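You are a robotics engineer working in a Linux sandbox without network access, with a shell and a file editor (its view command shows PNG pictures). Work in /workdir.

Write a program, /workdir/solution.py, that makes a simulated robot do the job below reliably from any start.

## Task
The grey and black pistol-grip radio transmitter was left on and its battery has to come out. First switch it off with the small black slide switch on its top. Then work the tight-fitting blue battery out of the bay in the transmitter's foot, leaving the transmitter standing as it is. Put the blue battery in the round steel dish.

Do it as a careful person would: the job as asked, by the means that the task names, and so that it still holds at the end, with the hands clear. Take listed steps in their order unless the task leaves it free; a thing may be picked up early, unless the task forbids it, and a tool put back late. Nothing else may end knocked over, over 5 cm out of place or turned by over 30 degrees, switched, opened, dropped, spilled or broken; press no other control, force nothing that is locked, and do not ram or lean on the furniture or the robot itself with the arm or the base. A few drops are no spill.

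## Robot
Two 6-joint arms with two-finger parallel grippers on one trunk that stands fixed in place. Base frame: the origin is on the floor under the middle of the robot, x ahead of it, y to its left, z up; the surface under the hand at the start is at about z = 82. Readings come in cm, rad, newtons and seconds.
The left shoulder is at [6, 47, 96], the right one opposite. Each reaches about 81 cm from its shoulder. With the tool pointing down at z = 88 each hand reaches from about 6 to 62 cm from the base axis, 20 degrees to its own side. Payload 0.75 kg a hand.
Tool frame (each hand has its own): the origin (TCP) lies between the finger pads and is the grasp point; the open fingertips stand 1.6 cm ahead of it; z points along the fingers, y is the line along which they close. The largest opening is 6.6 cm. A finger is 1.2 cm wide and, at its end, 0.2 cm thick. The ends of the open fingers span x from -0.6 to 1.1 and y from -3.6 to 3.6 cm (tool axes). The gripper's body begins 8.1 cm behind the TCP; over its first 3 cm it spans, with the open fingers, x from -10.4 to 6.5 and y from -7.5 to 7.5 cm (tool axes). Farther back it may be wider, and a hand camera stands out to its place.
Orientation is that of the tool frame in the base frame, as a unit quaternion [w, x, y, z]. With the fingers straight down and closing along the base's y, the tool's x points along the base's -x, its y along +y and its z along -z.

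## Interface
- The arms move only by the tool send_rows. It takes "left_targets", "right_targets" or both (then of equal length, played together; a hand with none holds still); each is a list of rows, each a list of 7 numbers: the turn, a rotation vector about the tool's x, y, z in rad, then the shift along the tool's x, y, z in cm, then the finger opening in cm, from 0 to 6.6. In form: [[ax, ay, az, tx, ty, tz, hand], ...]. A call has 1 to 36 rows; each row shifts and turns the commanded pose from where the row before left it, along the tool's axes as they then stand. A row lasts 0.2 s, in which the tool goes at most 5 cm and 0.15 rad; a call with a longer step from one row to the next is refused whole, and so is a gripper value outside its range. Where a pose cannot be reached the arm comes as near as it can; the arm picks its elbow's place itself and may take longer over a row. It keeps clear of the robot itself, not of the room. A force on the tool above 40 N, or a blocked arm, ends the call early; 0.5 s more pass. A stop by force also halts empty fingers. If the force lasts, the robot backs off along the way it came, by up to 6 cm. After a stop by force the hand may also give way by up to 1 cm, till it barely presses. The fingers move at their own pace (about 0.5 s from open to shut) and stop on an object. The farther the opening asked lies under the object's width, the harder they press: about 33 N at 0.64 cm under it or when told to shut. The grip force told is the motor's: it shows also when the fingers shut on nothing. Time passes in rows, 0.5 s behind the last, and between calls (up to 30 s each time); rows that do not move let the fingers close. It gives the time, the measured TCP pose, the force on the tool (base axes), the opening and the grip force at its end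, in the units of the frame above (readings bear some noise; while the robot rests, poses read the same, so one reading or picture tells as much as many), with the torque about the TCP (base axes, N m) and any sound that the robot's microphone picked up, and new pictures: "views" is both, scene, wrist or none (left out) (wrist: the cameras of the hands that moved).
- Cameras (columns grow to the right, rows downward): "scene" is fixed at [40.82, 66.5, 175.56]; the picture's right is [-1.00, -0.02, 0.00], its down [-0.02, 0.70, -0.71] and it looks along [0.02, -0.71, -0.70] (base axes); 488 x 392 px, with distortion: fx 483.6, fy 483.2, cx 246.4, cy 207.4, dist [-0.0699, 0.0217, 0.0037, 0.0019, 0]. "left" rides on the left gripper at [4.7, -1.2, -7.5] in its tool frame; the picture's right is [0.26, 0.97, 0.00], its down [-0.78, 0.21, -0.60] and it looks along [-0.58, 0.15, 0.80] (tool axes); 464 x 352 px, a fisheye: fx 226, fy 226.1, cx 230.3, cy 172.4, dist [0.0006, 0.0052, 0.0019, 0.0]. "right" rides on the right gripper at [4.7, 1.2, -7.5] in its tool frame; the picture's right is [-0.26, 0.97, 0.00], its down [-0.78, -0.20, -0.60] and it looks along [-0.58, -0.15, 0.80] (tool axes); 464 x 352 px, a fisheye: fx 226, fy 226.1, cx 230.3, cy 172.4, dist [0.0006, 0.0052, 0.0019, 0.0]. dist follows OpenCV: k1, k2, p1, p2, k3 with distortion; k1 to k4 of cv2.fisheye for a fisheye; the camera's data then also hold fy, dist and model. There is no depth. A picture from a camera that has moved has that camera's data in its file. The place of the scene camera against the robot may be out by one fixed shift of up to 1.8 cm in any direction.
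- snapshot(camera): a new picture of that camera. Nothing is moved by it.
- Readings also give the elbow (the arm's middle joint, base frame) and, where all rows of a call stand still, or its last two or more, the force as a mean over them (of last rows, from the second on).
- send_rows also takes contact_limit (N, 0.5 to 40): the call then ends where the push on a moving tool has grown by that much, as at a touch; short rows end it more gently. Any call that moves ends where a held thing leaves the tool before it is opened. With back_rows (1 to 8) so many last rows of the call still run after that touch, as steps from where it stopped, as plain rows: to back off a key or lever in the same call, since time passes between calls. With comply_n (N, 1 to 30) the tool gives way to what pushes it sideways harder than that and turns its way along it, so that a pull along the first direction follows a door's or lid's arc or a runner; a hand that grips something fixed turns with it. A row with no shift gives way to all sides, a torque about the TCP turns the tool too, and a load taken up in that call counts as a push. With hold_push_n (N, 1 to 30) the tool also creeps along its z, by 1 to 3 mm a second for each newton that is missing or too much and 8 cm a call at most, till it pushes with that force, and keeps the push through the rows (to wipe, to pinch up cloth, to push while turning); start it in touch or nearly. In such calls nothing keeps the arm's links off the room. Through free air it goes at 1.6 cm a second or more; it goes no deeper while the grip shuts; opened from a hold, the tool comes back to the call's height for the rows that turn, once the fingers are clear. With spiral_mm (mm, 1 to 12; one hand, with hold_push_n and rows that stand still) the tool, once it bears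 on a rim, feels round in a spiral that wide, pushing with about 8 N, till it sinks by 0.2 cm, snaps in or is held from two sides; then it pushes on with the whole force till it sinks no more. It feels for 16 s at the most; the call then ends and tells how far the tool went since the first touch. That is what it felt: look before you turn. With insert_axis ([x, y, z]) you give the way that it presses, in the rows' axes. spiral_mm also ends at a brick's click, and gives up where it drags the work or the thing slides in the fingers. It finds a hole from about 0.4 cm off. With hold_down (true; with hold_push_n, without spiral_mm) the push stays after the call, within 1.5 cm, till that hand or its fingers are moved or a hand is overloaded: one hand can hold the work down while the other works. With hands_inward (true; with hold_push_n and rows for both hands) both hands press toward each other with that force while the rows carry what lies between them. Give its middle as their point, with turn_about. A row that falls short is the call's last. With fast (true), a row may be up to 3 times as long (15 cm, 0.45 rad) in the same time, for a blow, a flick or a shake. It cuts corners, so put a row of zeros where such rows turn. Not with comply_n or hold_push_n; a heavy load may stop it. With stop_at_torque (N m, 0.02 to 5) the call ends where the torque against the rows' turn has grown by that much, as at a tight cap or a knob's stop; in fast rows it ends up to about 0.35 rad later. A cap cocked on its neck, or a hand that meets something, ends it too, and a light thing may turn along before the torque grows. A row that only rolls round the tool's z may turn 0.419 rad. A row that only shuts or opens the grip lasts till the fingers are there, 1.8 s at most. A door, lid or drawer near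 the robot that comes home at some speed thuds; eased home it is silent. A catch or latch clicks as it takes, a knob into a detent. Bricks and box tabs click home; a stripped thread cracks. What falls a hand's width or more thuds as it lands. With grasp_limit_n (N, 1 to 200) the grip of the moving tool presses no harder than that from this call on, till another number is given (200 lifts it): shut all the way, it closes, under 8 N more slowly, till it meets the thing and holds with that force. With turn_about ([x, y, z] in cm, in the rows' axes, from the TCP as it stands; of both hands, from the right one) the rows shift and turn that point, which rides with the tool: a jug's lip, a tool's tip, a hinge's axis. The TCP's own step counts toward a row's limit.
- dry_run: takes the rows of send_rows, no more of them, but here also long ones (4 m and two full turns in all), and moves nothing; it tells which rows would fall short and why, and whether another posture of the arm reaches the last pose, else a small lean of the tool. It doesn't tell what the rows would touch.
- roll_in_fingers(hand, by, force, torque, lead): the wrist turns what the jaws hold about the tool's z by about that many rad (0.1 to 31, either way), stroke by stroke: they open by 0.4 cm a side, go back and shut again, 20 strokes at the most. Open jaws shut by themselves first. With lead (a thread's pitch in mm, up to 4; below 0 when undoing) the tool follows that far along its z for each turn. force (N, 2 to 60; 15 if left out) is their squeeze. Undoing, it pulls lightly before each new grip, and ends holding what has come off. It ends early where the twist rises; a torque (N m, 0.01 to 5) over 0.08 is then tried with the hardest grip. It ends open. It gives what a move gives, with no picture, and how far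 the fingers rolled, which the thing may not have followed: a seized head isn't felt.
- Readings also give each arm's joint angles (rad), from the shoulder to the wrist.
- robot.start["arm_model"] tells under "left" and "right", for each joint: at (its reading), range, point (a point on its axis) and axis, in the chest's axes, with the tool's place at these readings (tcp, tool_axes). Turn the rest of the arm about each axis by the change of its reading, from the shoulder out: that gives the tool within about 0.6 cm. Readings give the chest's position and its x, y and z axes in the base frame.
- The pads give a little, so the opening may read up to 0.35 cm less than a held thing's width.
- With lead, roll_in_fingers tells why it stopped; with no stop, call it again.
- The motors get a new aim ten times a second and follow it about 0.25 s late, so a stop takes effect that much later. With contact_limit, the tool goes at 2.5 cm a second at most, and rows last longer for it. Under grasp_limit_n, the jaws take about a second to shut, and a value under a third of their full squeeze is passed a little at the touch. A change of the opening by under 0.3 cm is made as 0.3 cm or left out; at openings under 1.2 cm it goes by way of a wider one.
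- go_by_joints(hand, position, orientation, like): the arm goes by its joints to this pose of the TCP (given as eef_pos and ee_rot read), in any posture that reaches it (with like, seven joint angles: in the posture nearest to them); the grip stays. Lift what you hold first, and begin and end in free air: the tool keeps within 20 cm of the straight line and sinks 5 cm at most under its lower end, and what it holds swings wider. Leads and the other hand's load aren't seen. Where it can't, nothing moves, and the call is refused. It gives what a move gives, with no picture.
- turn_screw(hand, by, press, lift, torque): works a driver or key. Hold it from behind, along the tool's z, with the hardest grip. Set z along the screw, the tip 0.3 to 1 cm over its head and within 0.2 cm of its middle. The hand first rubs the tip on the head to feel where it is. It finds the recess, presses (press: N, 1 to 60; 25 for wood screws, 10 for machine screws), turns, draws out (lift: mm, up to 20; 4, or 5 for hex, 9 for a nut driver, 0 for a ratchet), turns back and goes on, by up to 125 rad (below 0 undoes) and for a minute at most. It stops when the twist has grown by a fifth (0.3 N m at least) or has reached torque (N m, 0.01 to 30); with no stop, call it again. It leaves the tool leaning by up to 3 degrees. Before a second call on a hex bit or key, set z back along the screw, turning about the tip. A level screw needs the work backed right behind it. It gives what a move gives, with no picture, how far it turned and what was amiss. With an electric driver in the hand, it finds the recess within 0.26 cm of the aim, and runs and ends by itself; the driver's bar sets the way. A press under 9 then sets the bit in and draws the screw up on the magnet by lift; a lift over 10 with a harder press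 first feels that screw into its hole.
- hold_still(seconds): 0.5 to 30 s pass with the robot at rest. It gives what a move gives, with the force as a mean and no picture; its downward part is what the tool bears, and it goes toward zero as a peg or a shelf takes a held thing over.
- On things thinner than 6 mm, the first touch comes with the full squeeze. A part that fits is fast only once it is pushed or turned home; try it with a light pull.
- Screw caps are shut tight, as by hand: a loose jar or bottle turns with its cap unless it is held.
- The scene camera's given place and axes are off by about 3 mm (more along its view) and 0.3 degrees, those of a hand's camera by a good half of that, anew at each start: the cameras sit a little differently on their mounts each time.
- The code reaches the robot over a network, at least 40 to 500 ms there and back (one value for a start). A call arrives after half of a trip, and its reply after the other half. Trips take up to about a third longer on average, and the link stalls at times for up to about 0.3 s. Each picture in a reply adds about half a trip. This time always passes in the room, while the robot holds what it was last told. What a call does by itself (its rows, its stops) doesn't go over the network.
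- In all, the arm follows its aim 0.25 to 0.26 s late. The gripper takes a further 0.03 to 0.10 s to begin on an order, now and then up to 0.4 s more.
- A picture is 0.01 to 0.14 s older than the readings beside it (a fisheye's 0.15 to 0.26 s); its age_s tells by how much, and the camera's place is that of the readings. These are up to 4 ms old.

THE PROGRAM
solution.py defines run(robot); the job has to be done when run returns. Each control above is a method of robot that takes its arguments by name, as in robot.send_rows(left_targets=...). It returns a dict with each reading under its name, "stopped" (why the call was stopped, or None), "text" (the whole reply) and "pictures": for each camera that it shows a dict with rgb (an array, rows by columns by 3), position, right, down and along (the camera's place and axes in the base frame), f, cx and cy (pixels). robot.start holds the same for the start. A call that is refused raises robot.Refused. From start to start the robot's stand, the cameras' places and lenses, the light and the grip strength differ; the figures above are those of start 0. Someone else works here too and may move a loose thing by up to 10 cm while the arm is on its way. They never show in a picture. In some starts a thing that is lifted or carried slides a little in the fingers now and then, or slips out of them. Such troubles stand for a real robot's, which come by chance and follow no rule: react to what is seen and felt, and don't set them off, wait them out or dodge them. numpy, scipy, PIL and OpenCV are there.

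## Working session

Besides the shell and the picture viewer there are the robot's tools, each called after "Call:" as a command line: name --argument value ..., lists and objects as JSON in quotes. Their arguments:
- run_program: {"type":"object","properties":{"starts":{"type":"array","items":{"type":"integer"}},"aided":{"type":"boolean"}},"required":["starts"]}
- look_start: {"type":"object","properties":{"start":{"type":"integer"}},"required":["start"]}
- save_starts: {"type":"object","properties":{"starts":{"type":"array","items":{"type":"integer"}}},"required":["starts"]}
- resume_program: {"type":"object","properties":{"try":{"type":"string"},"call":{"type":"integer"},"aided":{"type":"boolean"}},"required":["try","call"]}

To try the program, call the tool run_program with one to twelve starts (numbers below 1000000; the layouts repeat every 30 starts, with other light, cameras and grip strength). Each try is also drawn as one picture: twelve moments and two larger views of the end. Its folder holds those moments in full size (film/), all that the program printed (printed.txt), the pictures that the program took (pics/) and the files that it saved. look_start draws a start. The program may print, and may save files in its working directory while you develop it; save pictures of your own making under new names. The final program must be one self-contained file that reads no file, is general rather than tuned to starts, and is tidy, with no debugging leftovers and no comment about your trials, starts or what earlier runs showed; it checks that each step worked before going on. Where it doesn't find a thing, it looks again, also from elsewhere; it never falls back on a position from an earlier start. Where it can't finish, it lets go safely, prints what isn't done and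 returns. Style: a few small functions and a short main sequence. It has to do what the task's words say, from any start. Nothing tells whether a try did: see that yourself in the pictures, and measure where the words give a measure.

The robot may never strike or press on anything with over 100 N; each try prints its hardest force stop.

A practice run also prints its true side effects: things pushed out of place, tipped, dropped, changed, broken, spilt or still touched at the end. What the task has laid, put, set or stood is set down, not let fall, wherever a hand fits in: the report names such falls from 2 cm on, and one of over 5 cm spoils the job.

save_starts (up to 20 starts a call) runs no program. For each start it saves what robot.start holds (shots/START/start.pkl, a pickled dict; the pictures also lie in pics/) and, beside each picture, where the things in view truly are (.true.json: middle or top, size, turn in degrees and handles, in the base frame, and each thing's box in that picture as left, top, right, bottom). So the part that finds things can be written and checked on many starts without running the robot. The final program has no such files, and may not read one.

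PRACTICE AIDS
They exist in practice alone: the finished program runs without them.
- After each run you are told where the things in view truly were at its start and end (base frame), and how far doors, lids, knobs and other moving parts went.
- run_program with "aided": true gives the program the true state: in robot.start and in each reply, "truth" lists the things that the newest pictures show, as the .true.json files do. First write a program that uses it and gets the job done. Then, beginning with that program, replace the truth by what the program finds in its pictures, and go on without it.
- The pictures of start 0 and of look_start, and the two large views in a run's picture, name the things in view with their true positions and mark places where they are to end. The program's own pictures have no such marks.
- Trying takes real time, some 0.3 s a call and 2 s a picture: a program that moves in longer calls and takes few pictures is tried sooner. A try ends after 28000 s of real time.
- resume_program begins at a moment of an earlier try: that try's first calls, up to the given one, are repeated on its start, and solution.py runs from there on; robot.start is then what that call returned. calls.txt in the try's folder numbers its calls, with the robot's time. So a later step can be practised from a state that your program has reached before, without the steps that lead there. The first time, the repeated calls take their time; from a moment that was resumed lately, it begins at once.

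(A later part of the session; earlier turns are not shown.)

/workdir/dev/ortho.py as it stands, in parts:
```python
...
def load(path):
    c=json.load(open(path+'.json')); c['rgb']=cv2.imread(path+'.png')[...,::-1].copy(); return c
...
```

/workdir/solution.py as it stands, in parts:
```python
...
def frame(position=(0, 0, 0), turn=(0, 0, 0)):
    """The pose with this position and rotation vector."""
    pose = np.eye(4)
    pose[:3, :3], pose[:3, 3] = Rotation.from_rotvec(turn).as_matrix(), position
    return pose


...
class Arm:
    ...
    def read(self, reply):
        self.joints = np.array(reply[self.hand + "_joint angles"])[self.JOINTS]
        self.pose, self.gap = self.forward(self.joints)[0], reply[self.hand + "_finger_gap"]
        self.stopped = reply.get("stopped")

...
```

```bash
cd /workdir; cat dev/p_find.py; cat dev/debug.py dev/hook.py
```

```text
# ---------------------------------------------------------------- finding things

def best(found):
    """Of pairs of match and pose, the one that matches best."""
    return max(found, key=lambda item: item[0], default=(0, None))


def scene_picture(robot):
    picture = robot.snapshot(camera="scene")["pictures"]["scene"]
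    return dict(picture, pose=camera_pose(picture), covers=[])


def blue_spots(picture):
    """Direction and solid angle of each patch with the battery's colour."""
    colour = cv2.GaussianBlur(picture["rgb"].astype(np.float32), (0, 0), .8) + 8
    tint = np.median(np.log(colour / colour[..., 1:2]).reshape(-1, 3), axis=0)
    red, green, blue = np.moveaxis(np.log(colour) - tint, 2, 0)
    mask = (blue - red > .35) & (blue - green > .17) & (colour[..., 2] > 45)
    mask = cv2.morphologyEx(mask.astype(np.uint8), cv2.MORPH_CLOSE, np.ones((3, 3)))
    _, _, stats, middles = cv2.connectedComponentsWithStats(mask)
    return [(sight(picture, middle), area / picture["f"] ** 2)
            for middle, area in zip(middles[1:], stats[1:, cv2.CC_STAT_AREA]) if area >= 6]


def battery_places(picture, surface, height, radius):
    """Where blue patches of the battery's size lie at this height over a pose, within radius of it."""
    eye, middle, up, places = picture["pose"][:3, 3], apply(surface, (0, 0, height)), surface[:3, 2], []
    for direction, angle in blue_spots(picture):
        distance = (middle - eye) @ up / min(direction @ up, -1e-3)
        if .5 < angle * distance ** 2 < 22 and norm(eye + distance * direction - middle) < radius:
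            places.append(eye + distance * direction - height * up)
    return places


def battery_is_in(picture, dish):
    return bool(battery_places(picture, dish, 1.8, 5))


def search_transmitter(picture):
    """The best match and pose among all places and headings that the blue patches allow."""
    return best(fit(picture, TRANSMITTER, frame(place, (0, 0, heading)), [.01, .01, .12, .6, .6, .3])
                for place in battery_places(picture, WORKPLACE, BAY_HEIGHT, 40) for heading in (-.6, -.3, 0, .3, .6))


def search_battery(picture, near):
    """The best match and pose of the battery lying on the table, flat or on edge, near a pose."""
    return best(fit(picture, model, frame(place, (0, 0, heading)), [.02, .02, .3, .6, .6, .6])
                for place in battery_places(picture, near, 1, 20)
                for model in LYING for heading in np.arange(6) * np.pi / 6)


def knob_position(picture, seen):
    """Where along its slot the switch's dark knob stands: 0.6 is on and -0.6 off."""
    slot = np.linspace(-1.2, 1.2, 25)
    faces = [[(x + dx, .69, z) for dx in (-.4, -.2, 0, .2, .4) for z in (19.5, 19.7, 19.9)] for x in slot]
    pixels = project(picture, apply(inv(picture["pose"]) @ seen, faces)).astype(np.float32)
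    return slot[cv2.remap(picture["rgb"], pixels, None, cv2.INTER_LINEAR).mean((1, 2)).argmin()]


def dish_contrast(picture, table, middles):
    """How much brighter than its surroundings the inside of a dish is, for each middle in the table frame."""
    grey = np.log(cv2.GaussianBlur(picture["rgb"].min(2).astype(np.float32), (0, 0), 1) + 20)
    spots = [(x, y, 2.5) for x, y in circle(0, 0, 2, 8) + circle(0, 0, 4, 12) + circle(0, 0, 7.2, 20)]
    points = apply(inv(picture["pose"]) @ table, middles[:, None] + spots)
    values = cv2.remap(grey, project(picture, points).astype(np.float32), None, cv2.INTER_LINEAR)
    seen = in_view(picture, points.reshape(-1, 3)).reshape(values.shape)
    enough = (seen[:, :20].sum(1) >= 5) & (seen[:, 20:].sum(1) >= 7)
    values = np.where(enough[:, None], np.where(seen, values, np.nan), 0)
    return np.nanmedian(values[:, :20], axis=1) - np.nanpercentile(values[:, 20:], 70, axis=1)


def dish_match(picture, pose):
    """How well (0 to 1) a dish at this pose explains the picture; most of it has to show, and not edge-on."""
    relative = inv(picture["pose"]) @ pose
    if in_view(picture, apply(relative, DISH["opening"])).mean() < .6 or inv(relative)[2, 3] < 4.5:
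        return 0
    outline_match = max(points.sum() / max(len(points), 25) for points in part_matches(picture, DISH, pose).values())
    contrast = dish_contrast(picture, pose, np.zeros((1, 3)))[0]
    return outline_match * np.clip(contrast / (.25 if picture["covers"] else .4), 0, 1)


def search_dish(picture, expected=WORKPLACE @ frame((0, 15, 0)), extent=30):
    """The best match and pose of the dish, a bright disc with a rim, within extent of an expected pose."""
    steps, guesses = np.arange(-extent, extent + .1), [expected]
    tilt, heights = (.03, (0, -1.2, 1.2)) if picture["covers"] else (.003, (0,))
    for height in heights:
        middles = np.array([(x, y, height) for x in steps for y in steps])
        contrast = dish_contrast(picture, expected, middles) * (norm(middles, axis=1) < extent)
        highest = cv2.dilate(contrast.reshape(len(steps), -1), np.ones((3, 3))).ravel()
        peaks = np.flatnonzero((contrast == highest) & (contrast > .1))
        guesses += [expected @ frame(middles[peak]) for peak in peaks[np.argsort(-contrast[peaks])[:5]]]
    poses = [fit(picture, DISH, guess, [tilt] * 3 + [.9, .9, .5], picture["pose"][:3, 3])[1] for guess in guesses]
    return best((dish_match(picture, pose), pose) for pose in poses)


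# ================= debugging layer (development only)
import pickle as _pk, os as _os
np.set_printoptions(precision=2, suppress=True, linewidth=200)
_LOG, _IMS, _CALLS = [], [], []
def _draw(picture, model, pose, text):
    im = (255 * (picture["rgb"][:352, :464, ::-1] / 255.) ** .75).astype(np.uint8).copy()
    if model is not None:
        try:
            for u in project(picture, outline(picture, model, pose)[0]).round().astype(int):
                if u[1] < 352 and u[0] < 464: im[u[1], u[0]] = (0, 255, 255)
        except Failed: pass
    cv2.putText(im, text, (2, 346), 0, .45, (0, 0, 255), 1)
    return im
def show(tag, picture, model=None, pose=None, match=0):
    _LOG.append((tag, picture, model, pose, match))
    _IMS.append(_draw(picture, model, pose, "%d %s %.2f" % (len(_IMS), tag, match)))
def rel(arm, seen, goal):
    e = inv(seen) @ arm.pose
    return "%s %s" % (e[:3, 3] - goal[:3, 3], np.degrees(turn_of(inv(goal) @ e)).round(0))
def truth(robot, tag):
    r = robot.snapshot(camera="scene"); c = r["pictures"]["scene"]
    show(tag, dict(c, pose=camera_pose(c), covers=[]))
    T = {t["name"]: t for t in r.get("truth", [])}
    out = ""
    for k, keys in (("transmitter switch", ("now",)), ("radio transmitter", ("centre", "yaw", "tilt")), ("transmitter battery", ("centre", "yaw", "tilt"))):
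        if k in T: out += " " + k[-6:] + str([T[k].get(x) for x in keys])
    say("  T", tag, out)
class _Spy:
    def __init__(s, robot): s.r = robot; s.start = robot.start; s.Refused = robot.Refused
    def __getattr__(s, name):
        def call(**kw):
            r = getattr(s.r, name)(**kw)
            _CALLS.append((name, kw, {k: v for k, v in r.items() if k != "pictures"}, len(_IMS)))
            if r.get("stopped"): print("  STOP", len(_CALLS), name, r["stopped"])
            return r
        return call
_run = run
def run(robot):
    try: _run(_Spy(robot))
    finally:
        say(); open("detail.txt", "w").write("\n".join(_TXT) + "\n")
        _pk.dump((_LOG, _CALLS), open("log.pkl", "wb"))
        print("calls", len(_CALLS), "time", [c[2]["time_s"] for c in _CALLS if "time_s" in c[2]][-1:])
        for k in range(0, len(_IMS), 12):
            ims = _IMS[k:k + 12]; ims += [ims[0] * 0] * (-len(ims) % 4)
            cv2.imwrite("m%d.png" % (k // 12), np.vstack([np.hstack(ims[i:i + 4]) for i in range(0, len(ims), 4)]))
_LINE = []
_TXT = []
def say(*a):
    _TXT.append(" ".join(map(str, (*_LINE, *a)))); _LINE.clear()
def note(tag, picture, model, pose, match, arm=None, guess=None):
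    show(tag, picture, model if pose is not None else None, pose, match)
    j = "" if guess is None or pose is None else "/%.1f" % norm((inv(pose) @ arm.pose)[:3, 3] - (inv(guess) @ arm.pose)[:3, 3])
    _LINE.append("%d:%s%.2f%s" % (len(_IMS) - 1, tag[0], match, j))
_STARTS = {(40.8, 66.5, 175.6): 0, (67.5, 65.5, 168.1): 1, (74.3, 102.7, 176.4): 2, (58.5, 106.4, 179.6): 3, (-39.4, 66.8, 183.9): 4, (60.3, 64.0, 173.0): 5, (41.5, 107.0, 180.9): 6, (81.4, 102.0, 171.9): 7, (37.6, 77.2, 159.7): 8, (-19.5, 78.5, 188.3): 9, (49.3, 108.2, 176.1): 10, (92.2, 79.1, 194.6): 11, (85.0, 83.6, 198.4): 12, (84.7, 59.1, 163.9): 13, (40.7, -92.0, 198.2): 14, (60.6, 74.6, 163.0): 15, (44.6, 72.3, 166.6): 16, (40.6, 105.0, 181.0): 17, (98.7, 95.8, 175.3): 18, (69.4, 107.1, 170.7): 19, (55.0, 77.3, 157.0): 20, (0.9, -63.7, 164.8): 21, (42.7, 70.0, 169.7): 22, (-9.4, 58.1, 162.0): 23, (14.4, -48.8, 184.1): 24, (38.2, 78.3, 158.1): 25, (-7.2, 59.4, 162.8): 26, (60.1, 76.9, 156.2): 27, (23.4, 64.8, 173.5): 28, (55.4, 75.9, 158.8): 29, (45.7, 69.8, 172.0): 30, (67.0, 104.0, 177.1): 31, (7.2, 61.2, 171.3): 32, (33.8, 92.1, 198.4): 33, (44.5, 79.5, 155.6): 34, (-28.7, 71.5, 190.3): 35, (16.0, -55.9, 179.4): 36, (-37.2, 65.3, 187.2): 37, (-8.6, 56.0, 165.0): 38, (32.7, 64.8, 175.6): 39}

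_DROPS = {}
def hook(arm, seen, stage):
    s = _STARTS.get(tuple(round(float(v), 1) for v in arm.robot.start["pictures"]["scene"]["position"]))
    if s in _DROPS and _DROPS[s][0] == stage:
        _, *goals = _DROPS.pop(s)
        for g in goals: arm.reach(seen @ tool(g[:3], *g[3:]), within=.4)
        arm.grip(5)
        raise Failed("test drop")
```

```bash
cd /workdir; ls runs | tail -15; cat dev/calls.py; cat runs/016_start105/detail.txt | head -60; cat runs/016_start105/printed.txt | head -40
```

```text
015_start32
015_start37
015_start38
016_start100
016_start101
016_start102
016_start103
016_start104
016_start105
016_start106
016_start107
016_start108
016_start109
016_start110
016_start111
import sys,pickle
d='/workdir/runs/'+sys.argv[1]; a,b=int(sys.argv[2]),int(sys.argv[3]); h=sys.argv[4] if len(sys.argv)>4 else 'left'
exec(open(d+'/solution.py').read()); LOG,C=pickle.load(open(d+'/log.pkl','rb'))
np.set_printoptions(precision=1)
for i,(n,kw,rp,k) in enumerate(C):
    if a<=i+1<=b and n in('send_rows','go_by_joints'):
        rows=np.array(kw.get(h+'_targets',[[0]*7]))
        print(i+1,'im',k,n[:4],len(rows),rows[:,3:6].sum(0),'q',np.degrees(np.delete(rp[h+'_joint angles'],2)),np.array(rp[h+'_eef_pos']),'F',np.array(rp[h+'_ft_force']),rp[h+'_finger_gap'],'STOP' if rp['stopped'] else '', 'SHORT' if 'short' in rp['text'] else '')
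0:f0.80 1:r0.81/1.4 2:f0.76/0.1   at [ 0.    0.13 -0.13] [ 0. -0.  0.]
3:f0.69/0.2   at [-0.04  0.09  0.11] [ 0. -0.  0.]
4:f0.65/0.1   at [ 0.06 -0.11 -0.03] [-1.  0.  0.]
5:r0.71/1.0 6:f0.66/0.2   at [-0.12  0.21 -0.29] [-0.  0.  0.]
7:f0.67/0.2 8:f0.67/0.0   at [0.02 0.01 0.  ] [-0. -0. -0.]
9:f0.63/0.2   at [-0.11 -0.04 -0.15] [-1. -0.  0.]
10:f0.68/0.2 11:f0.65/0.1   at [-0.1  -0.05 -0.12] [-0.  0. -0.]
  pinch gap 3.6 True
12:f0.65/0.1   knob -0.6
13:f0.74 14:r0.75/0.9   skew -4
15:f0.74/0.3   at [-0.04  0.24 -0.04] [-1. -0.  0.]
16:f0.66/0.2   at [ 0.2  -0.14  0.03] [-0. -0. -0.]
17:f0.58/0.2 18:f0.59/0.1 19:f0.58/0.0   at [ 0.05  0.01 -0.02] [ 0. -1.  0.]
20:f0.58/0.2 21:f0.57/0.1   at [-0.03  0.03  0.16] [-0. -1.  0.]
  take gap 1.98
22:f0.64/0.2   lift [-0.12 -0.01  0.16] [-0. -0.  0.] 1.98
23:f0.67/0.2   lift [-0.04  0.01  0.4 ] [-0. -1.  0.] 1.98
  T trouble 
25:f0.74 26:r0.74/1.1   skew -4
27:f0.74/0.3   at [ 0.13 -0.03  0.24] [-0.  0. -0.]
28:f0.66/0.2   at [ 0.02 -0.04 -0.13] [-0. -1. -0.]
29:f0.59/0.2   at [-0.   -0.06  0.1 ] [ 0. -1. -0.]
30:f0.58/0.2   at [0.22 0.09 0.04] [ 0.  1. -0.]
  take gap 1.99
31:f0.68/0.3   lift [ 0.13 -0.02 -0.22] [0. 2. 0.] 1.99
32:f0.68/0.2   lift [ 0.15 -0.04 -0.22] [-0.  3.  1.] 1.99
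  T trouble 
34:f0.75 35:r0.75/1.0   skew -4
36:f0.74/0.4   at [0.27 0.09 0.14] [-0. -0. -0.]
37:f0.66/0.2   at [ 0.04 -0.07 -0.2 ] [-0. -0. -0.]
38:f0.57/0.2   at [0.16 0.05 0.07] [-0.  0. -1.]
39:f0.57/0.2   at [ 0.21  0.16 -0.07] [-0. -0. -0.]
  take gap 1.98
40:f0.71/0.3   lift [ 0.15 -0.02 -0.34] [-0.  1. -0.] 1.98
41:f0.70/0.1   lift [ 0.15 -0.02 -0.32] [-0.  1. -0.] 1.98
  T trouble 
43:f0.74 44:r0.75/1.1   skew -4
45:f0.72/0.3   at [0.13 0.11 0.16] [-0.  0. -1.]
46:f0.65/0.2   at [ 0.07 -0.12 -0.17] [-0. -1.  0.]
47:f0.58/0.2   at [ 0.02 -0.08  0.09] [ 0. -0. -0.]
48:f0.59/0.3   at [0.13 0.   0.11] [ 0.  1. -0.]
  take gap 1.99
49:f0.68/0.3   lift [ 0.08 -0.01 -0.13] [0. 2. 0.] 1.99
50:f0.66/0.2   lift [ 0.02 -0.02 -0.09] [0. 1. 0.] 1.99
51:f0.67/0.2   lift [ 0.02 -0.02 -0.08] [0. 1. 0.] 1.99
  T trouble 
53:f0.74 54:r0.74/1.0   skew -4
55:f0.74/0.3   at [ 0.07 -0.04  0.08] [-0. -0. -0.]
56:f0.66/0.2   at [-0.03 -0.01 -0.07] [-0. -1. -0.]
57:f0.58/0.2 58:f0.55/0.1   at [-0.03  0.06 -0.09] [-1. -1. -0.]
59:f0.59/0.2   at [0.19 0.11 0.05] [ 1.  1. -0.]
  take gap 1.99
60:f0.69/0.3   lift [ 0.15 -0.01 -0.2 ] [ 0.  2. -0.] 1.99
61:f0.67/0.1   lift [ 0.1  -0.01 -0.17] [0. 2. 0.] 1.99
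  T trouble 
63:f0.75 64:r0.76/1.1   skew -4
65:f0.75/0.4   at [0.2  0.11 0.17] [-1. -1. -0.]
66:f0.66/0.2   at [ 0.01 -0.09 -0.25] [-0. -0.  0.]
67:f0.57/0.2 68:f0.60/0.1   at [-0.04 -0.09  0.03] [ 0. -0. -0.]
69:f0.60/0.2 70:f0.57/0.0   at [-0.06  0.02 -0.02] [-0. -1.  1.]
  STOP 106 send_rows stopped in row 3 (left hand): the force on the tool passed its limit at 40 N (the readings are from after the stop); the commanded pose is now the measured one
move_battery: a move was stopped (stopped in row 3 (left hand): the force on the tool passed its limit at 40 N (the readings are from after the stop); the commanded pose is now the measured one)
  STOP 109 send_rows stopped in row 6 (left hand): the force on the tool changed by as much as was asked; the commanded pose now lies on the row's line, as far along as the tool got
  STOP 144 send_rows stopped in row 3 (left hand): the force on the tool passed its limit at 40 N (the readings are from after the stop); the commanded pose is now the measured one
move_battery: a move was stopped (stopped in row 3 (left hand): the force on the tool passed its limit at 40 N (the readings are from after the stop); the commanded pose is now the measured one)
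  STOP 147 send_rows stopped in row 4 (left hand): the force on the tool changed by as much as was asked; the commanded pose now lies on the row's line, as far along as the tool got
  STOP 181 send_rows stopped in row 2 (left hand): the force on the tool passed its limit at 40 N (the readings are from after the stop); the commanded pose is now the measured one
move_battery: a move was stopped (stopped in row 2 (left hand): the force on the tool passed its limit at 40 N (the readings are from after the stop); the commanded pose is now the measured one)
  STOP 184 send_rows stopped in row 4 (left hand): the force on the tool changed by as much as was asked; the commanded pose now lies on the row's line, as far along as the tool got
  STOP 217 send_rows stopped in row 3 (left hand): the force on the tool passed its limit at 40 N (the readings are from after the stop); the commanded pose is now the measured one
move_battery: a move was stopped (stopped in row 3 (left hand): the force on the tool passed its limit at 40 N (the readings are from after the stop); the commanded pose is now the measured one)
  STOP 220 send_rows stopped in row 4 (left hand): the force on the tool changed by as much as was asked; the commanded pose now lies on the row's line, as far along as the tool got
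  STOP 263 send_rows stopped in row 3 (left hand): the force on the tool passed its limit at 40 N (the readings are from after the stop); the commanded pose is now the measured one
move_battery: a move was stopped (stopped in row 3 (left hand): the force on the tool passed its limit at 40 N (the readings are from after the stop); the commanded pose is now the measured one)
  STOP 266 send_rows stopped in row 5 (left hand): the force on the tool changed by as much as was asked; the commanded pose now lies on the row's line, as far along as the tool got
  STOP 313 send_rows stopped in row 2 (left hand): the force on the tool passed its limit at 40 N (the readings are from after the stop); the commanded pose is now the measured one
move_battery: a move was stopped (stopped in row 2 (left hand): the force on the tool passed its limit at 40 N (the readings are from after the stop); the commanded pose is now the measured one)
  STOP 316 send_rows stopped in row 5 (left hand): the force on the tool changed by as much as was asked; the commanded pose now lies on the row's line, as far along as the tool got
  STOP 356 send_rows stopped in row 2 (left hand): the force on the tool passed its limit at 40 N (the readings are from after the stop); the commanded pose is now the measured one
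move_battery: a move was stopped (stopped in row 2 (left hand): the force on the tool passed its limit at 40 N (the readings are from after the stop); the commanded pose is now the measured one)
  STOP 359 send_rows stopped in row 3 (left hand): the force on the tool changed by as much as was asked; the commanded pose now lies on the row's line, as far along as the tool got
Not done: the battery is not in the dish (move_battery failed again and again).
calls 369 time [417.9]
```

```bash
cd /workdir; cat runs/016_start108/detail.txt; cat runs/016_start108/printed.txt
```

```text
0:f0.73 1:r0.77/1.2 2:f0.73/0.3   at [-0.45  0.25 -0.11] [-0. -0.  0.]
3:f0.65/0.2   at [0.15 0.01 0.11] [1. 0. 1.]
4:f0.58/0.2   at [-0.16  0.2  -0.03] [-0. -0. -1.]
5:r0.70/1.2 6:f0.66/0.1   at [-0.08  0.05 -0.2 ] [ 0. -0.  0.]
7:f0.65/0.1   at [-0.01 -0.09 -0.04] [ 0.  0. -0.]
8:f0.62/0.1   at [-0.02 -0.17  0.  ] [-0. -0.  1.]
9:f0.65/0.1   at [ 0.12  0.11 -0.07] [-0.  0. -0.]
  pinch gap 3.64 True
10:f0.67/0.1   knob -0.5
11:f0.72 12:r0.76/0.9   skew -2
13:f0.71/0.2   at [-0.32 -0.08 -0.64] [-0. -0.  1.]
14:f0.65/0.2   at [ 0.18 -0.13 -0.09] [0. 0. 0.]
15:f0.60/0.1   at [0.07 0.01 0.06] [-0. -1. -0.]
16:f0.57/0.3 17:f0.57/0.0   at [-0.05  0.02 -0.12] [ 0.  2. -0.]
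  take gap 2.0
18:f0.71/0.3   lift [ 0.15 -0.01 -0.29] [ 0.  1. -0.] 2.0
19:f0.66/0.3   lift [0.26 0.02 0.3 ] [0. 1. 0.] 2.0
20:f0.64/0.1   lift [0.24 0.03 0.92] [0. 1. 0.] 1.95
21:f0.77/0.3 22:d0.81/0.6 23:d0.85/1.0 24:d0.73/0.8 25:d0.75/0.1 26:d0.76/0.2   T trouble 
28:f0.66 29:r0.72/0.9 30:f0.69
move_battery: the hand has met something
  STOP 114 send_rows stopped in row 14 (left hand): the force on the tool changed by as much as was asked; the commanded pose now lies on the row's line, as far along as the tool got
calls 130 time [181.7]
```

```bash
cd /workdir; python3 dev/calls.py 016_start105 85 150; echo; python3 dev/calls.py 016_start108 60 118
```

```text
85 im 19 send 1 [-0.1 -0.3 -0. ] q [ 62.7  62.   45.1 -74.1  54.3  97.9] [51.  -6.  88.4] F [ 11.9 -26.   -7.2] 4.39  
88 im 20 send 1 [2.4 0.3 0.8] q [ 62.7  62.   44.  -72.   54.3  96.5] [50.9 -6.3 88.5] F [-13.   25.1   5. ] 4.39  
89 im 20 send 1 [0.8 0.4 0.4] q [ 62.5  63.1  43.9 -72.6  54.7  96.7] [51.  -5.9 87.5] F [-6.7 12.8  3. ] 4.39  
90 im 20 send 1 [-0.1 -0.3 -0.4] q [ 62.7  63.1  44.  -74.1  54.7  97.9] [51.1 -6.  87.8] F [ 1.8 -1.3  3.7] 4.39  
93 im 21 send 1 [-1.6 -0.3 -0.9] q [ 63.   63.1  44.  -72.7  55.2  96.8] [50.7 -6.1 87.4] F [-0.4  4.3 -3.9] 4.39  
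94 im 21 send 1 [-0.5  0.   0.3] q [ 62.8  63.1  44.4 -73.9  54.4  98.1] [50.8 -6.2 87.5] F [ 12.1 -25.6  -7. ] 4.39  
95 im 21 send 1 [-0.1 -0.  -0.3] q [ 62.8  63.1  44.6 -74.5  54.8  98.7] [50.9 -6.  87.5] F [  8.  -15.6  -7.4] 4.39  
96 im 21 send 1 [-0.1 -0.1 -0.2] q [ 63.   63.1  44.5 -75.1  55.3  98.8] [50.8 -6.1 87.7] F [ 1.7 -2.  -4.6] 4.39  
99 im 22 send 3 [-0.  0. -0.] q [ 63.1  63.   44.3 -75.1  55.5  98.7] [50.8 -6.1 88. ] F [-2.8  7.2 -0.3] 1.98  
100 im 22 send 2 [-0.4  0.  -0.2] q [ 63.1  62.9  44.4 -74.9  55.5  98.4] [50.8 -6.1 88. ] F [ 15.1 -29.5  -4. ] 1.98  
103 im 23 send 3 [-0.5  0.  -0.3] q [ 63.   62.8  44.5 -74.5  55.5  98. ] [50.8 -6.  88. ] F [ 18.5 -32.9  -8.4] 1.98  
106 im 24 send 3 [-0.5  0.  -0.2] q [ 63.   62.4  44.8 -73.9  55.5  97.6] [50.7 -6.  88. ] F [ 3.  -3.6 -0.2] 1.98 STOP 
108 im 25 send 1 [2.3 0.2 0.9] q [ 63.1  62.9  44.4 -74.9  55.4  98. ] [50.7 -6.1 88. ] F [-15.4  26.   11.9] 1.98  
109 im 25 send 35 [ 1.8 -1.7  1.9] q [ 63.2  64.1  43.  -76.1  55.7  99.1] [50.9 -6.3 87.8] F [-0.4 -0.3  0.4] 1.98 STOP 
110 im 25 send 3 [0. 0. 0.] q [ 63.2  64.1  43.  -76.1  55.7  99.1] [50.9 -6.3 87.8] F [ 1.5 -1.3  0.3] 4.38  
111 im 25 send 6 [-1.5  0.1 -9.6] q [ 70.6  51.   63.1 -78.3  61.2 108.4] [42.8 -5.5 90.9] F [  9.2 -22.8  -6.8] 4.38  
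112 im 25 send 3 [0. 0. 0.] q [ 70.6  50.8  63.6 -78.3  61.3 109.1] [42.6 -5.4 90.8] F [  8.1 -20.1  -8.4] 6.58  
113 im 25 go_b 1 [0 0 0] q [ 72.   15.9  95.5 -64.9  65.2  98.7] [ 36.1   7.5 102.1] F [  5.5 -15.8  -3.1] 6.58  
115 im 26 go_b 1 [0 0 0] q [ 72.9  49.8  57.9 -65.4  67.2  97.2] [39.8 -5.8 92.1] F [-7.  22.7  2.9] 6.58  
118 im 27 send 3 [-0.  0. -0.] q [ 72.9  50.1  57.5 -65.5  67.3  97.2] [39.8 -5.9 92.1] F [-4.3 14.4  2.1] 4.38  
119 im 27 send 5 [-1.1 -0.2  4.9] q [ 68.8  52.6  58.2 -74.8  59.  104. ] [44.4 -6.3 91. ] F [-9.6 19.7  3.9] 4.38  
122 im 28 send 5 [0.1 0.4 4.2] q [ 65.2  57.8  51.5 -74.8  55.7 101.2] [48.2 -6.3 89.2] F [-11.4  22.4   3.3] 4.38  
125 im 29 send 4 [-0.6  0.3  3. ] q [ 62.4  62.2  43.7 -71.8  53.8  95.5] [51.2 -6.3 88.5] F [-13.2  23.3   5.8] 4.38  
126 im 29 send 1 [-0.3 -0.1 -0. ] q [ 62.3  62.6  42.6 -71.8  53.8  95.2] [51.3 -6.4 88.6] F [-14.   25.2   4.6] 4.38  
127 im 29 send 1 [ 0.4  0.  -0.3] q [ 62.3  62.6  42.9 -71.8  53.9  95.1] [51.3 -6.4 88.4] F [ 5.7 -6.2  1.1] 4.38  
128 im 29 send 1 [-0.1 -0.1 -0.2] q [ 62.5  62.6  42.7 -71.9  54.5  95.5] [51.1 -6.3 88.6] F [ 2.2 -4.9  2.2] 4.38  
131 im 30 send 1 [ 0.8 -0.   0.3] q [ 62.6  63.   43.  -71.4  54.1  95.6] [51.  -6.4 87.9] F [-11.8  24.5   4.6] 4.38  
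132 im 30 send 1 [-0.1  0.4  0.4] q [ 62.4  63.2  42.8 -70.7  54.2  94.4] [51.1 -6.3 87.6] F [-13.3  24.6   5.2] 4.38  
133 im 30 send 1 [-0.4 -0.   0. ] q [ 62.3  63.2  42.9 -72.3  54.   96. ] [51.4 -6.2 87.9] F [ 2.6 -7.9  2.3] 4.38  
134 im 30 send 1 [ 0.4 -0.1 -0.3] q [ 62.3  63.2  42.9 -71.4  54.   95.4] [51.3 -6.2 87.7] F [ 2.8 -1.5  1.1] 4.38  
137 im 31 send 3 [-0.  0.  0.] q [ 62.4  63.3  42.9 -71.3  54.3  95.3] [51.2 -6.2 87.6] F [-7.9 18.1  4.3] 1.99  
138 im 31 send 3 [-2.2 -0.1 -1. ] q [ 62.3  63.2  42.9 -71.1  54.3  94.9] [51.2 -6.1 87.6] F [ 12.3 -19.7  -7.9] 1.99  
141 im 32 send 2 [-0.5  0.  -0.3] q [ 62.4  63.1  42.9 -70.7  54.5  94.3] [51.1 -6.1 87.6] F [  7.8 -12.  -10.1] 1.99  
144 im 33 send 3 [-0.5  0.  -0.3] q [ 62.4  62.7  43.3 -70.1  54.7  93.8] [51.  -6.  87.7] F [-8.  15.2  0.2] 1.99 STOP 
146 im 34 send 1 [2.3 0.2 1. ] q [ 62.5  63.1  42.9 -71.1  54.7  94.5] [51.  -6.1 87.7] F [-17.2  25.3  12.7] 1.99  
147 im 34 send 35 [ 1.9 -1.7  2.1] q [ 62.5  63.6  42.8 -72.4  54.6  95.8] [51.1 -6.2 87.6] F [ 0.7 -1.5  0.9] 1.98 STOP 
148 im 34 send 3 [-0.  0.  0.] q [ 62.5  63.6  42.8 -71.7  54.7  95.3] [51.1 -6.1 87.4] F [-4.1  6.9 -0.5] 4.38  
149 im 34 send 6 [-1.7  0.  -9.7] q [ 69.8  49.4  63.1 -74.7  59.6 104.9] [43.  -5.4 91.4] F [ 10.  -22.7  -5.9] 4.38  
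150 im 34 send 3 [ 0.  0. -0.] q [ 69.8  49.3  63.2 -74.7  59.7 104.9] [43.  -5.4 91.5] F [  7.9 -19.6  -6.3] 6.58  

60 im 15 send 1 [-0.4 -0.3 -0.4] q [ 61.8  62.8  44.1 -70.4  56.4  95.3] [51.5 -4.7 87.2] F [ 1.8 -2.4  0.6] 4.39  
61 im 15 send 1 [-0.1 -0.3 -0.1] q [ 61.9  62.8  44.  -70.9  56.4  95.7] [51.5 -4.8 87.4] F [-11.5  22.4   3.3] 4.39  
64 im 16 send 1 [0.7 0.2 0.4] q [ 61.9  62.8  43.8 -69.6  56.   95. ] [51.4 -5.  87.1] F [  5.  -11.4   1.1] 4.39  
65 im 16 send 1 [0.2 0.1 0.2] q [ 61.6  62.8  44.3 -68.6  55.   94.3] [51.4 -4.9 86.5] F [-0.2 -1.3  1.3] 4.39  
66 im 16 send 1 [-0.4 -0.  -0.3] q [ 61.6  62.8  44.4 -69.6  55.4  95.3] [51.5 -4.8 86.7] F [  8.4 -12.7  -0.7] 4.39  
67 im 16 send 1 [-0.1 -0.1 -0.1] q [ 61.8  62.8  44.5 -69.7  55.8  95.1] [51.4 -4.8 86.7] F [-10.   22.1   2.8] 4.39  
68 im 16 send 1 [-0.2 -0.2  0.1] q [ 61.8  62.8  43.6 -70.2  55.8  95.1] [51.5 -5.  87.4] F [-13.7  25.9   5.4] 4.39  
69 im 16 send 1 [0.6 0.4 0.3] q [ 61.7  62.9  44.1 -68.3  54.9  94.4] [51.3 -5.  86.5] F [  6.1 -13.3   0.1] 4.39  
72 im 17 send 1 [-0.4  0.1 -0.1] q [ 61.7  63.2  44.  -71.9  56.1  96.7] [51.8 -4.7 87.2] F [-12.3  23.2   5.2] 4.39  
73 im 17 send 1 [ 0.6 -0.2  0.1] q [ 61.7  63.6  43.4 -70.1  56.   95.4] [51.6 -4.8 86.6] F [-7.1 15.   3.5] 4.39  
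76 im 18 send 3 [-0.  0.  0.] q [ 61.7  63.6  43.4 -69.8  55.8  95.3] [51.6 -4.9 86.5] F [-8.6 11.7  3.5] 2.0  
77 im 18 send 2 [-2.2 -0.  -1. ] q [ 61.7  63.6  43.5 -70.   55.8  95.5] [51.6 -4.9 86.5] F [ 4.1 -5.3 -6.9] 2.0  
80 im 19 send 2 [-0.5  0.  -0.3] q [ 61.7  63.5  43.4 -69.4  56.   95. ] [51.5 -4.8 86.6] F [ 14.3 -21.7 -11.8] 2.0  
83 im 20 send 2 [-0.5  0.  -0.3] q [ 61.8  62.4  43.8 -69.1  56.3  93.9] [51.5 -4.8 87.6] F [ 11.8 -20.8  -8.4] 1.95  
86 im 21 send 4 [ 0.8 -0.2 -3.7] q [ 64.8  56.3  53.  -73.   58.4 100.6] [48.3 -4.7 89.6] F [ 14.8 -25.1  -3.9] 1.98  
87 im 21 send 5 [ 3.1 -0.2 -3.6] q [ 69.   55.1  55.1 -64.7  62.6  98.4] [43.3 -5.3 87.6] F [ 10.9 -26.   -8. ] 1.95  
88 im 21 send 2 [-1.5  0.2  0.1] q [ 68.4  53.9  56.2 -65.5  62.2  99.6] [43.8 -4.9 88.5] F [  9.6 -27.   -6.5] 1.95  
91 im 22 send 8 [-0.2  7.   0.3] q [ 65.2  41.1  80.7 -72.8  54.7 111. ] [44.   1.8 88.7] F [  8.1 -19.5  -7.9] 1.95  
94 im 23 send 7 [-0.6  5.8  1.3] q [ 59.2  32.5  97.6 -84.3  44.9 119.2] [45.7  7.8 88.6] F [  8.1 -15.8  -7.9] 1.95  
97 im 24 send 6 [-0.5  5.7  1.9] q [ 53.2  29.8 105.2 -93.8  42.4 126.4] [48.1 13.2 88. ] F [  9.  -14.1  -8. ] 1.95  
100 im 25 send 1 [ 0.   0.3 -0.6] q [ 53.2  28.3 107.3 -95.2  41.8 127.7] [47.6 13.5 88.4] F [  8.  -12.9  -8.1] 1.95  
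103 im 26 send 3 [-0.3 -0.   3.1] q [ 48.3  28.6  99.5 -74.7  34.1 104.3] [50.2 13.6 88.5] F [-11.5  11.3   2.4] 1.95  
104 im 26 send 1 [-0.3 -0.2  0.3] q [ 47.7  28.6  99.2 -74.2  32.1 103.5] [50.5 13.3 88.5] F [-11.8  10.    2.2] 1.95  
107 im 27 send 3 [1.1 0.3 1.9] q [ 47.6  31.8  97.5 -78.   32.6 107.8] [51.3 13.  87. ] F [-9.9 11.4  7.5] 1.95  
108 im 27 send 1 [0.5 0.2 0.2] q [ 47.1  31.7  97.2 -75.9  31.6 105.3] [51.5 13.  86.9] F [-7.5  4.   9.3] 1.95  
109 im 27 send 1 [0.4 0.2 0.1] q [ 46.9  31.4  97.  -73.2  31.2 102.9] [51.3 13.1 86.9] F [-3.5 -0.8  7.8] 1.95  
110 im 27 send 1 [0.3 0.2 0.2] q [ 46.3  31.   96.8 -70.3  30.1  99.6] [51.4 13.1 87. ] F [-5.6  2.8 11.6] 1.95  
111 im 27 send 1 [0.4 0.2 0.1] q [ 46.   30.8  96.8 -68.5  29.4  98.1] [51.4 13.2 87. ] F [-0.9 -2.7 14. ] 1.95  
113 im 28 send 1 [0.6 0.2 0.4] q [ 45.9  30.8  96.9 -69.1  29.2  98.9] [51.4 13.2 87. ] F [ 3.7 -8.2 16.7] 1.95  
114 im 28 send 36 [9.7 0.9 9.5] q [ 45.7  34.6  97.5 -80.   27.8 110.6] [51.8 13.1 84.2] F [1.5 0.4 0.8] 1.98 STOP 
115 im 28 send 3 [ 0. -0.  0.] q [ 45.7  34.5  97.4 -79.1  27.8 109.1] [51.8 13.2 84.2] F [-2.1  2.3  0.6] 4.37  
116 im 28 send 7 [ -0.9  -0.2 -10. ] q [ 51.5  19.6 109.5 -73.5  32.2 108.1] [45.2 14.1 90.3] F [ 10.9 -10.3  -5. ] 4.37  
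117 im 28 send 3 [ 0.  0. -0.] q [ 51.7  19.6 109.6 -73.7  32.8 108.1] [45.1 14.2 90.4] F [ 7.5 -5.8 -6. ] 6.58  
118 im 28 go_b 1 [0 0 0] q [ 71.   15.   97.2 -64.9  63.8  98.7] [ 36.5   8.3 101.7] F [ 0.3  2.4 -8.3] 6.58  
```

```bash
cd /workdir; cat > dev/lag.py <<'E'
import sys,pickle
d='/workdir/runs/'+sys.argv[1]; a,b=int(sys.argv[2]),int(sys.argv[3]); h='left'
exec(open(d+'/solution.py').read()); LOG,C=pickle.load(open(d+'/log.pkl','rb'))
np.set_printoptions(precision=1)
def P(p,q): return frame(p,Rotation.from_quat(np.roll(q,-1)).as_rotvec())
cmd=None
for i,(n,kw,rp,k) in enumerate(C):
    if n=='go_by_joints' and kw['hand']==h: cmd=P(kw['position'],kw['orientation'])
    elif n=='send_rows' and h+'_targets' in kw:
        for r in kw[h+'_targets']: cmd=cmd@frame(r[3:6],r[:3])
    else: continue
    m=P(rp[h+'_eef_pos'],rp[h+'_ee_rot'])
    if rp['stopped']: cmd=m
    if a<=i+1<=b: print(i+1,'im',k,n[:4],'q',np.degrees(np.delete(rp[h+'_joint angles'],2)),m[:3,3],'lag',(cmd-m)[:3,3],'F',np.array(rp[h+'_ft_force']),rp[h+'_finger_gap'],'STOP' if rp['stopped'] else '')
E
python3 dev/lag.py 016_start105 70 122
```

```text
70 im 16 send q [ 65.1  57.5  51.5 -74.2  55.8 100.9] [48.2 -6.2 89.3] lag [ 0.3 -0.3  0.9] F [-11.5  23.7   4.2] 4.39 
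73 im 17 send q [ 62.7  62.   44.6 -72.7  54.2  97. ] [50.9 -6.2 88.3] lag [ 0.4 -0.2  1. ] F [-13.7  22.8   5.1] 4.39 
74 im 17 send q [ 62.5  62.1  44.2 -73.   54.2  96.6] [51.1 -6.2 88.5] lag [0.4 0.  1.1] F [-7.7 14.4  4.6] 4.39 
77 im 18 send q [ 62.5  62.1  44.3 -72.   54.3  96.1] [51.  -6.  88.2] lag [ 0.3 -0.1  3. ] F [ 11.4 -21.   -7.1] 4.39 
80 im 19 send q [ 62.5  62.1  44.8 -72.4  54.4  96.1] [51.  -5.9 88. ] lag [ 0.3 -0.2  3.5] F [  8.  -14.9  -4.7] 4.39 
81 im 19 send q [ 62.8  62.1  44.3 -73.5  55.2  97.2] [51.  -6.  88.7] lag [ 0.1 -0.4  3.3] F [-0.5  2.9 -3.8] 4.39 
82 im 19 send q [ 62.8  62.   44.4 -72.9  54.5  97.1] [50.9 -6.2 88.5] lag [ 0.1 -0.3  3.1] F [ 12.7 -22.3  -5. ] 4.39 
83 im 19 send q [ 62.7  62.   44.8 -72.8  54.5  97. ] [50.8 -6.1 88.2] lag [ 0.5 -0.   3.3] F [ 10.6 -22.2  -6.8] 4.39 
84 im 19 send q [ 62.7  62.   44.9 -73.4  54.8  97. ] [51.  -5.9 88.3] lag [ 0.4 -0.2  3.5] F [ 5.4 -9.7 -4.3] 4.39 
85 im 19 send q [ 62.7  62.   45.1 -74.1  54.3  97.9] [51.  -6.  88.4] lag [ 0.4 -0.3  3.5] F [ 11.9 -26.   -7.2] 4.39 
88 im 20 send q [ 62.7  62.   44.  -72.   54.3  96.5] [50.9 -6.3 88.5] lag [ 0.4 -0.   0.9] F [-13.   25.1   5. ] 4.39 
89 im 20 send q [ 62.5  63.1  43.9 -72.6  54.7  96.7] [51.  -5.9 87.5] lag [ 0.3 -0.   0.9] F [-6.7 12.8  3. ] 4.39 
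90 im 20 send q [ 62.7  63.1  44.  -74.1  54.7  97.9] [51.1 -6.  87.8] lag [-0.1 -0.2  0.9] F [ 1.8 -1.3  3.7] 4.39 
93 im 21 send q [ 63.   63.1  44.  -72.7  55.2  96.8] [50.7 -6.1 87.4] lag [ 0.2 -0.4  3.2] F [-0.4  4.3 -3.9] 4.39 
94 im 21 send q [ 62.8  63.1  44.4 -73.9  54.4  98.1] [50.8 -6.2 87.5] lag [ 0.4 -0.3  3.4] F [ 12.1 -25.6  -7. ] 4.39 
95 im 21 send q [ 62.8  63.1  44.6 -74.5  54.8  98.7] [50.9 -6.  87.5] lag [ 0.1 -0.4  3.6] F [  8.  -15.6  -7.4] 4.39 
96 im 21 send q [ 63.   63.1  44.5 -75.1  55.3  98.8] [50.8 -6.1 87.7] lag [ 0.1 -0.5  3.5] F [ 1.7 -2.  -4.6] 4.39 
99 im 22 send q [ 63.1  63.   44.3 -75.1  55.5  98.7] [50.8 -6.1 88. ] lag [ 0.1 -0.5  3.2] F [-2.8  7.2 -0.3] 1.98 
100 im 22 send q [ 63.1  62.9  44.4 -74.9  55.5  98.4] [50.8 -6.1 88. ] lag [ 0.  -0.4  3.6] F [ 15.1 -29.5  -4. ] 1.98 
103 im 23 send q [ 63.   62.8  44.5 -74.5  55.5  98. ] [50.8 -6.  88. ] lag [-0.  -0.4  4.2] F [ 18.5 -32.9  -8.4] 1.98 
106 im 24 send q [ 63.   62.4  44.8 -73.9  55.5  97.6] [50.7 -6.  88. ] lag [0. 0. 0.] F [ 3.  -3.6 -0.2] 1.98 STOP
108 im 25 send q [ 63.1  62.9  44.4 -74.9  55.4  98. ] [50.7 -6.1 88. ] lag [-0.2  0.2 -2.4] F [-15.4  26.   11.9] 1.98 
109 im 25 send q [ 63.2  64.1  43.  -76.1  55.7  99.1] [50.9 -6.3 87.8] lag [0. 0. 0.] F [-0.4 -0.3  0.4] 1.98 STOP
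110 im 25 send q [ 63.2  64.1  43.  -76.1  55.7  99.1] [50.9 -6.3 87.8] lag [0. 0. 0.] F [ 1.5 -1.3  0.3] 4.38 
111 im 25 send q [ 70.6  51.   63.1 -78.3  61.2 108.4] [42.8 -5.5 90.9] lag [-0.3  0.1  1.6] F [  9.2 -22.8  -6.8] 4.38 
112 im 25 send q [ 70.6  50.8  63.6 -78.3  61.3 109.1] [42.6 -5.4 90.8] lag [-0.1 -0.1  1.8] F [  8.1 -20.1  -8.4] 6.58 
113 im 25 go_b q [ 72.   15.9  95.5 -64.9  65.2  98.7] [ 36.1   7.5 102.1] lag [-0.2  0.4  1.9] F [  5.5 -15.8  -3.1] 6.58 
115 im 26 go_b q [ 72.9  49.8  57.9 -65.4  67.2  97.2] [39.8 -5.8 92.1] lag [ 0.  -0.4  0.9] F [-7.  22.7  2.9] 6.58 
118 im 27 send q [ 72.9  50.1  57.5 -65.5  67.3  97.2] [39.8 -5.9 92.1] lag [ 0.  -0.2  0.9] F [-4.3 14.4  2.1] 4.38 
119 im 27 send q [ 68.8  52.6  58.2 -74.8  59.  104. ] [44.4 -6.3 91. ] lag [ 0.3 -0.2  0.9] F [-9.6 19.7  3.9] 4.38 
122 im 28 send q [ 65.2  57.8  51.5 -74.8  55.7 101.2] [48.2 -6.3 89.2] lag [ 0.4 -0.2  1. ] F [-11.4  22.4   3.3] 4.38 
```

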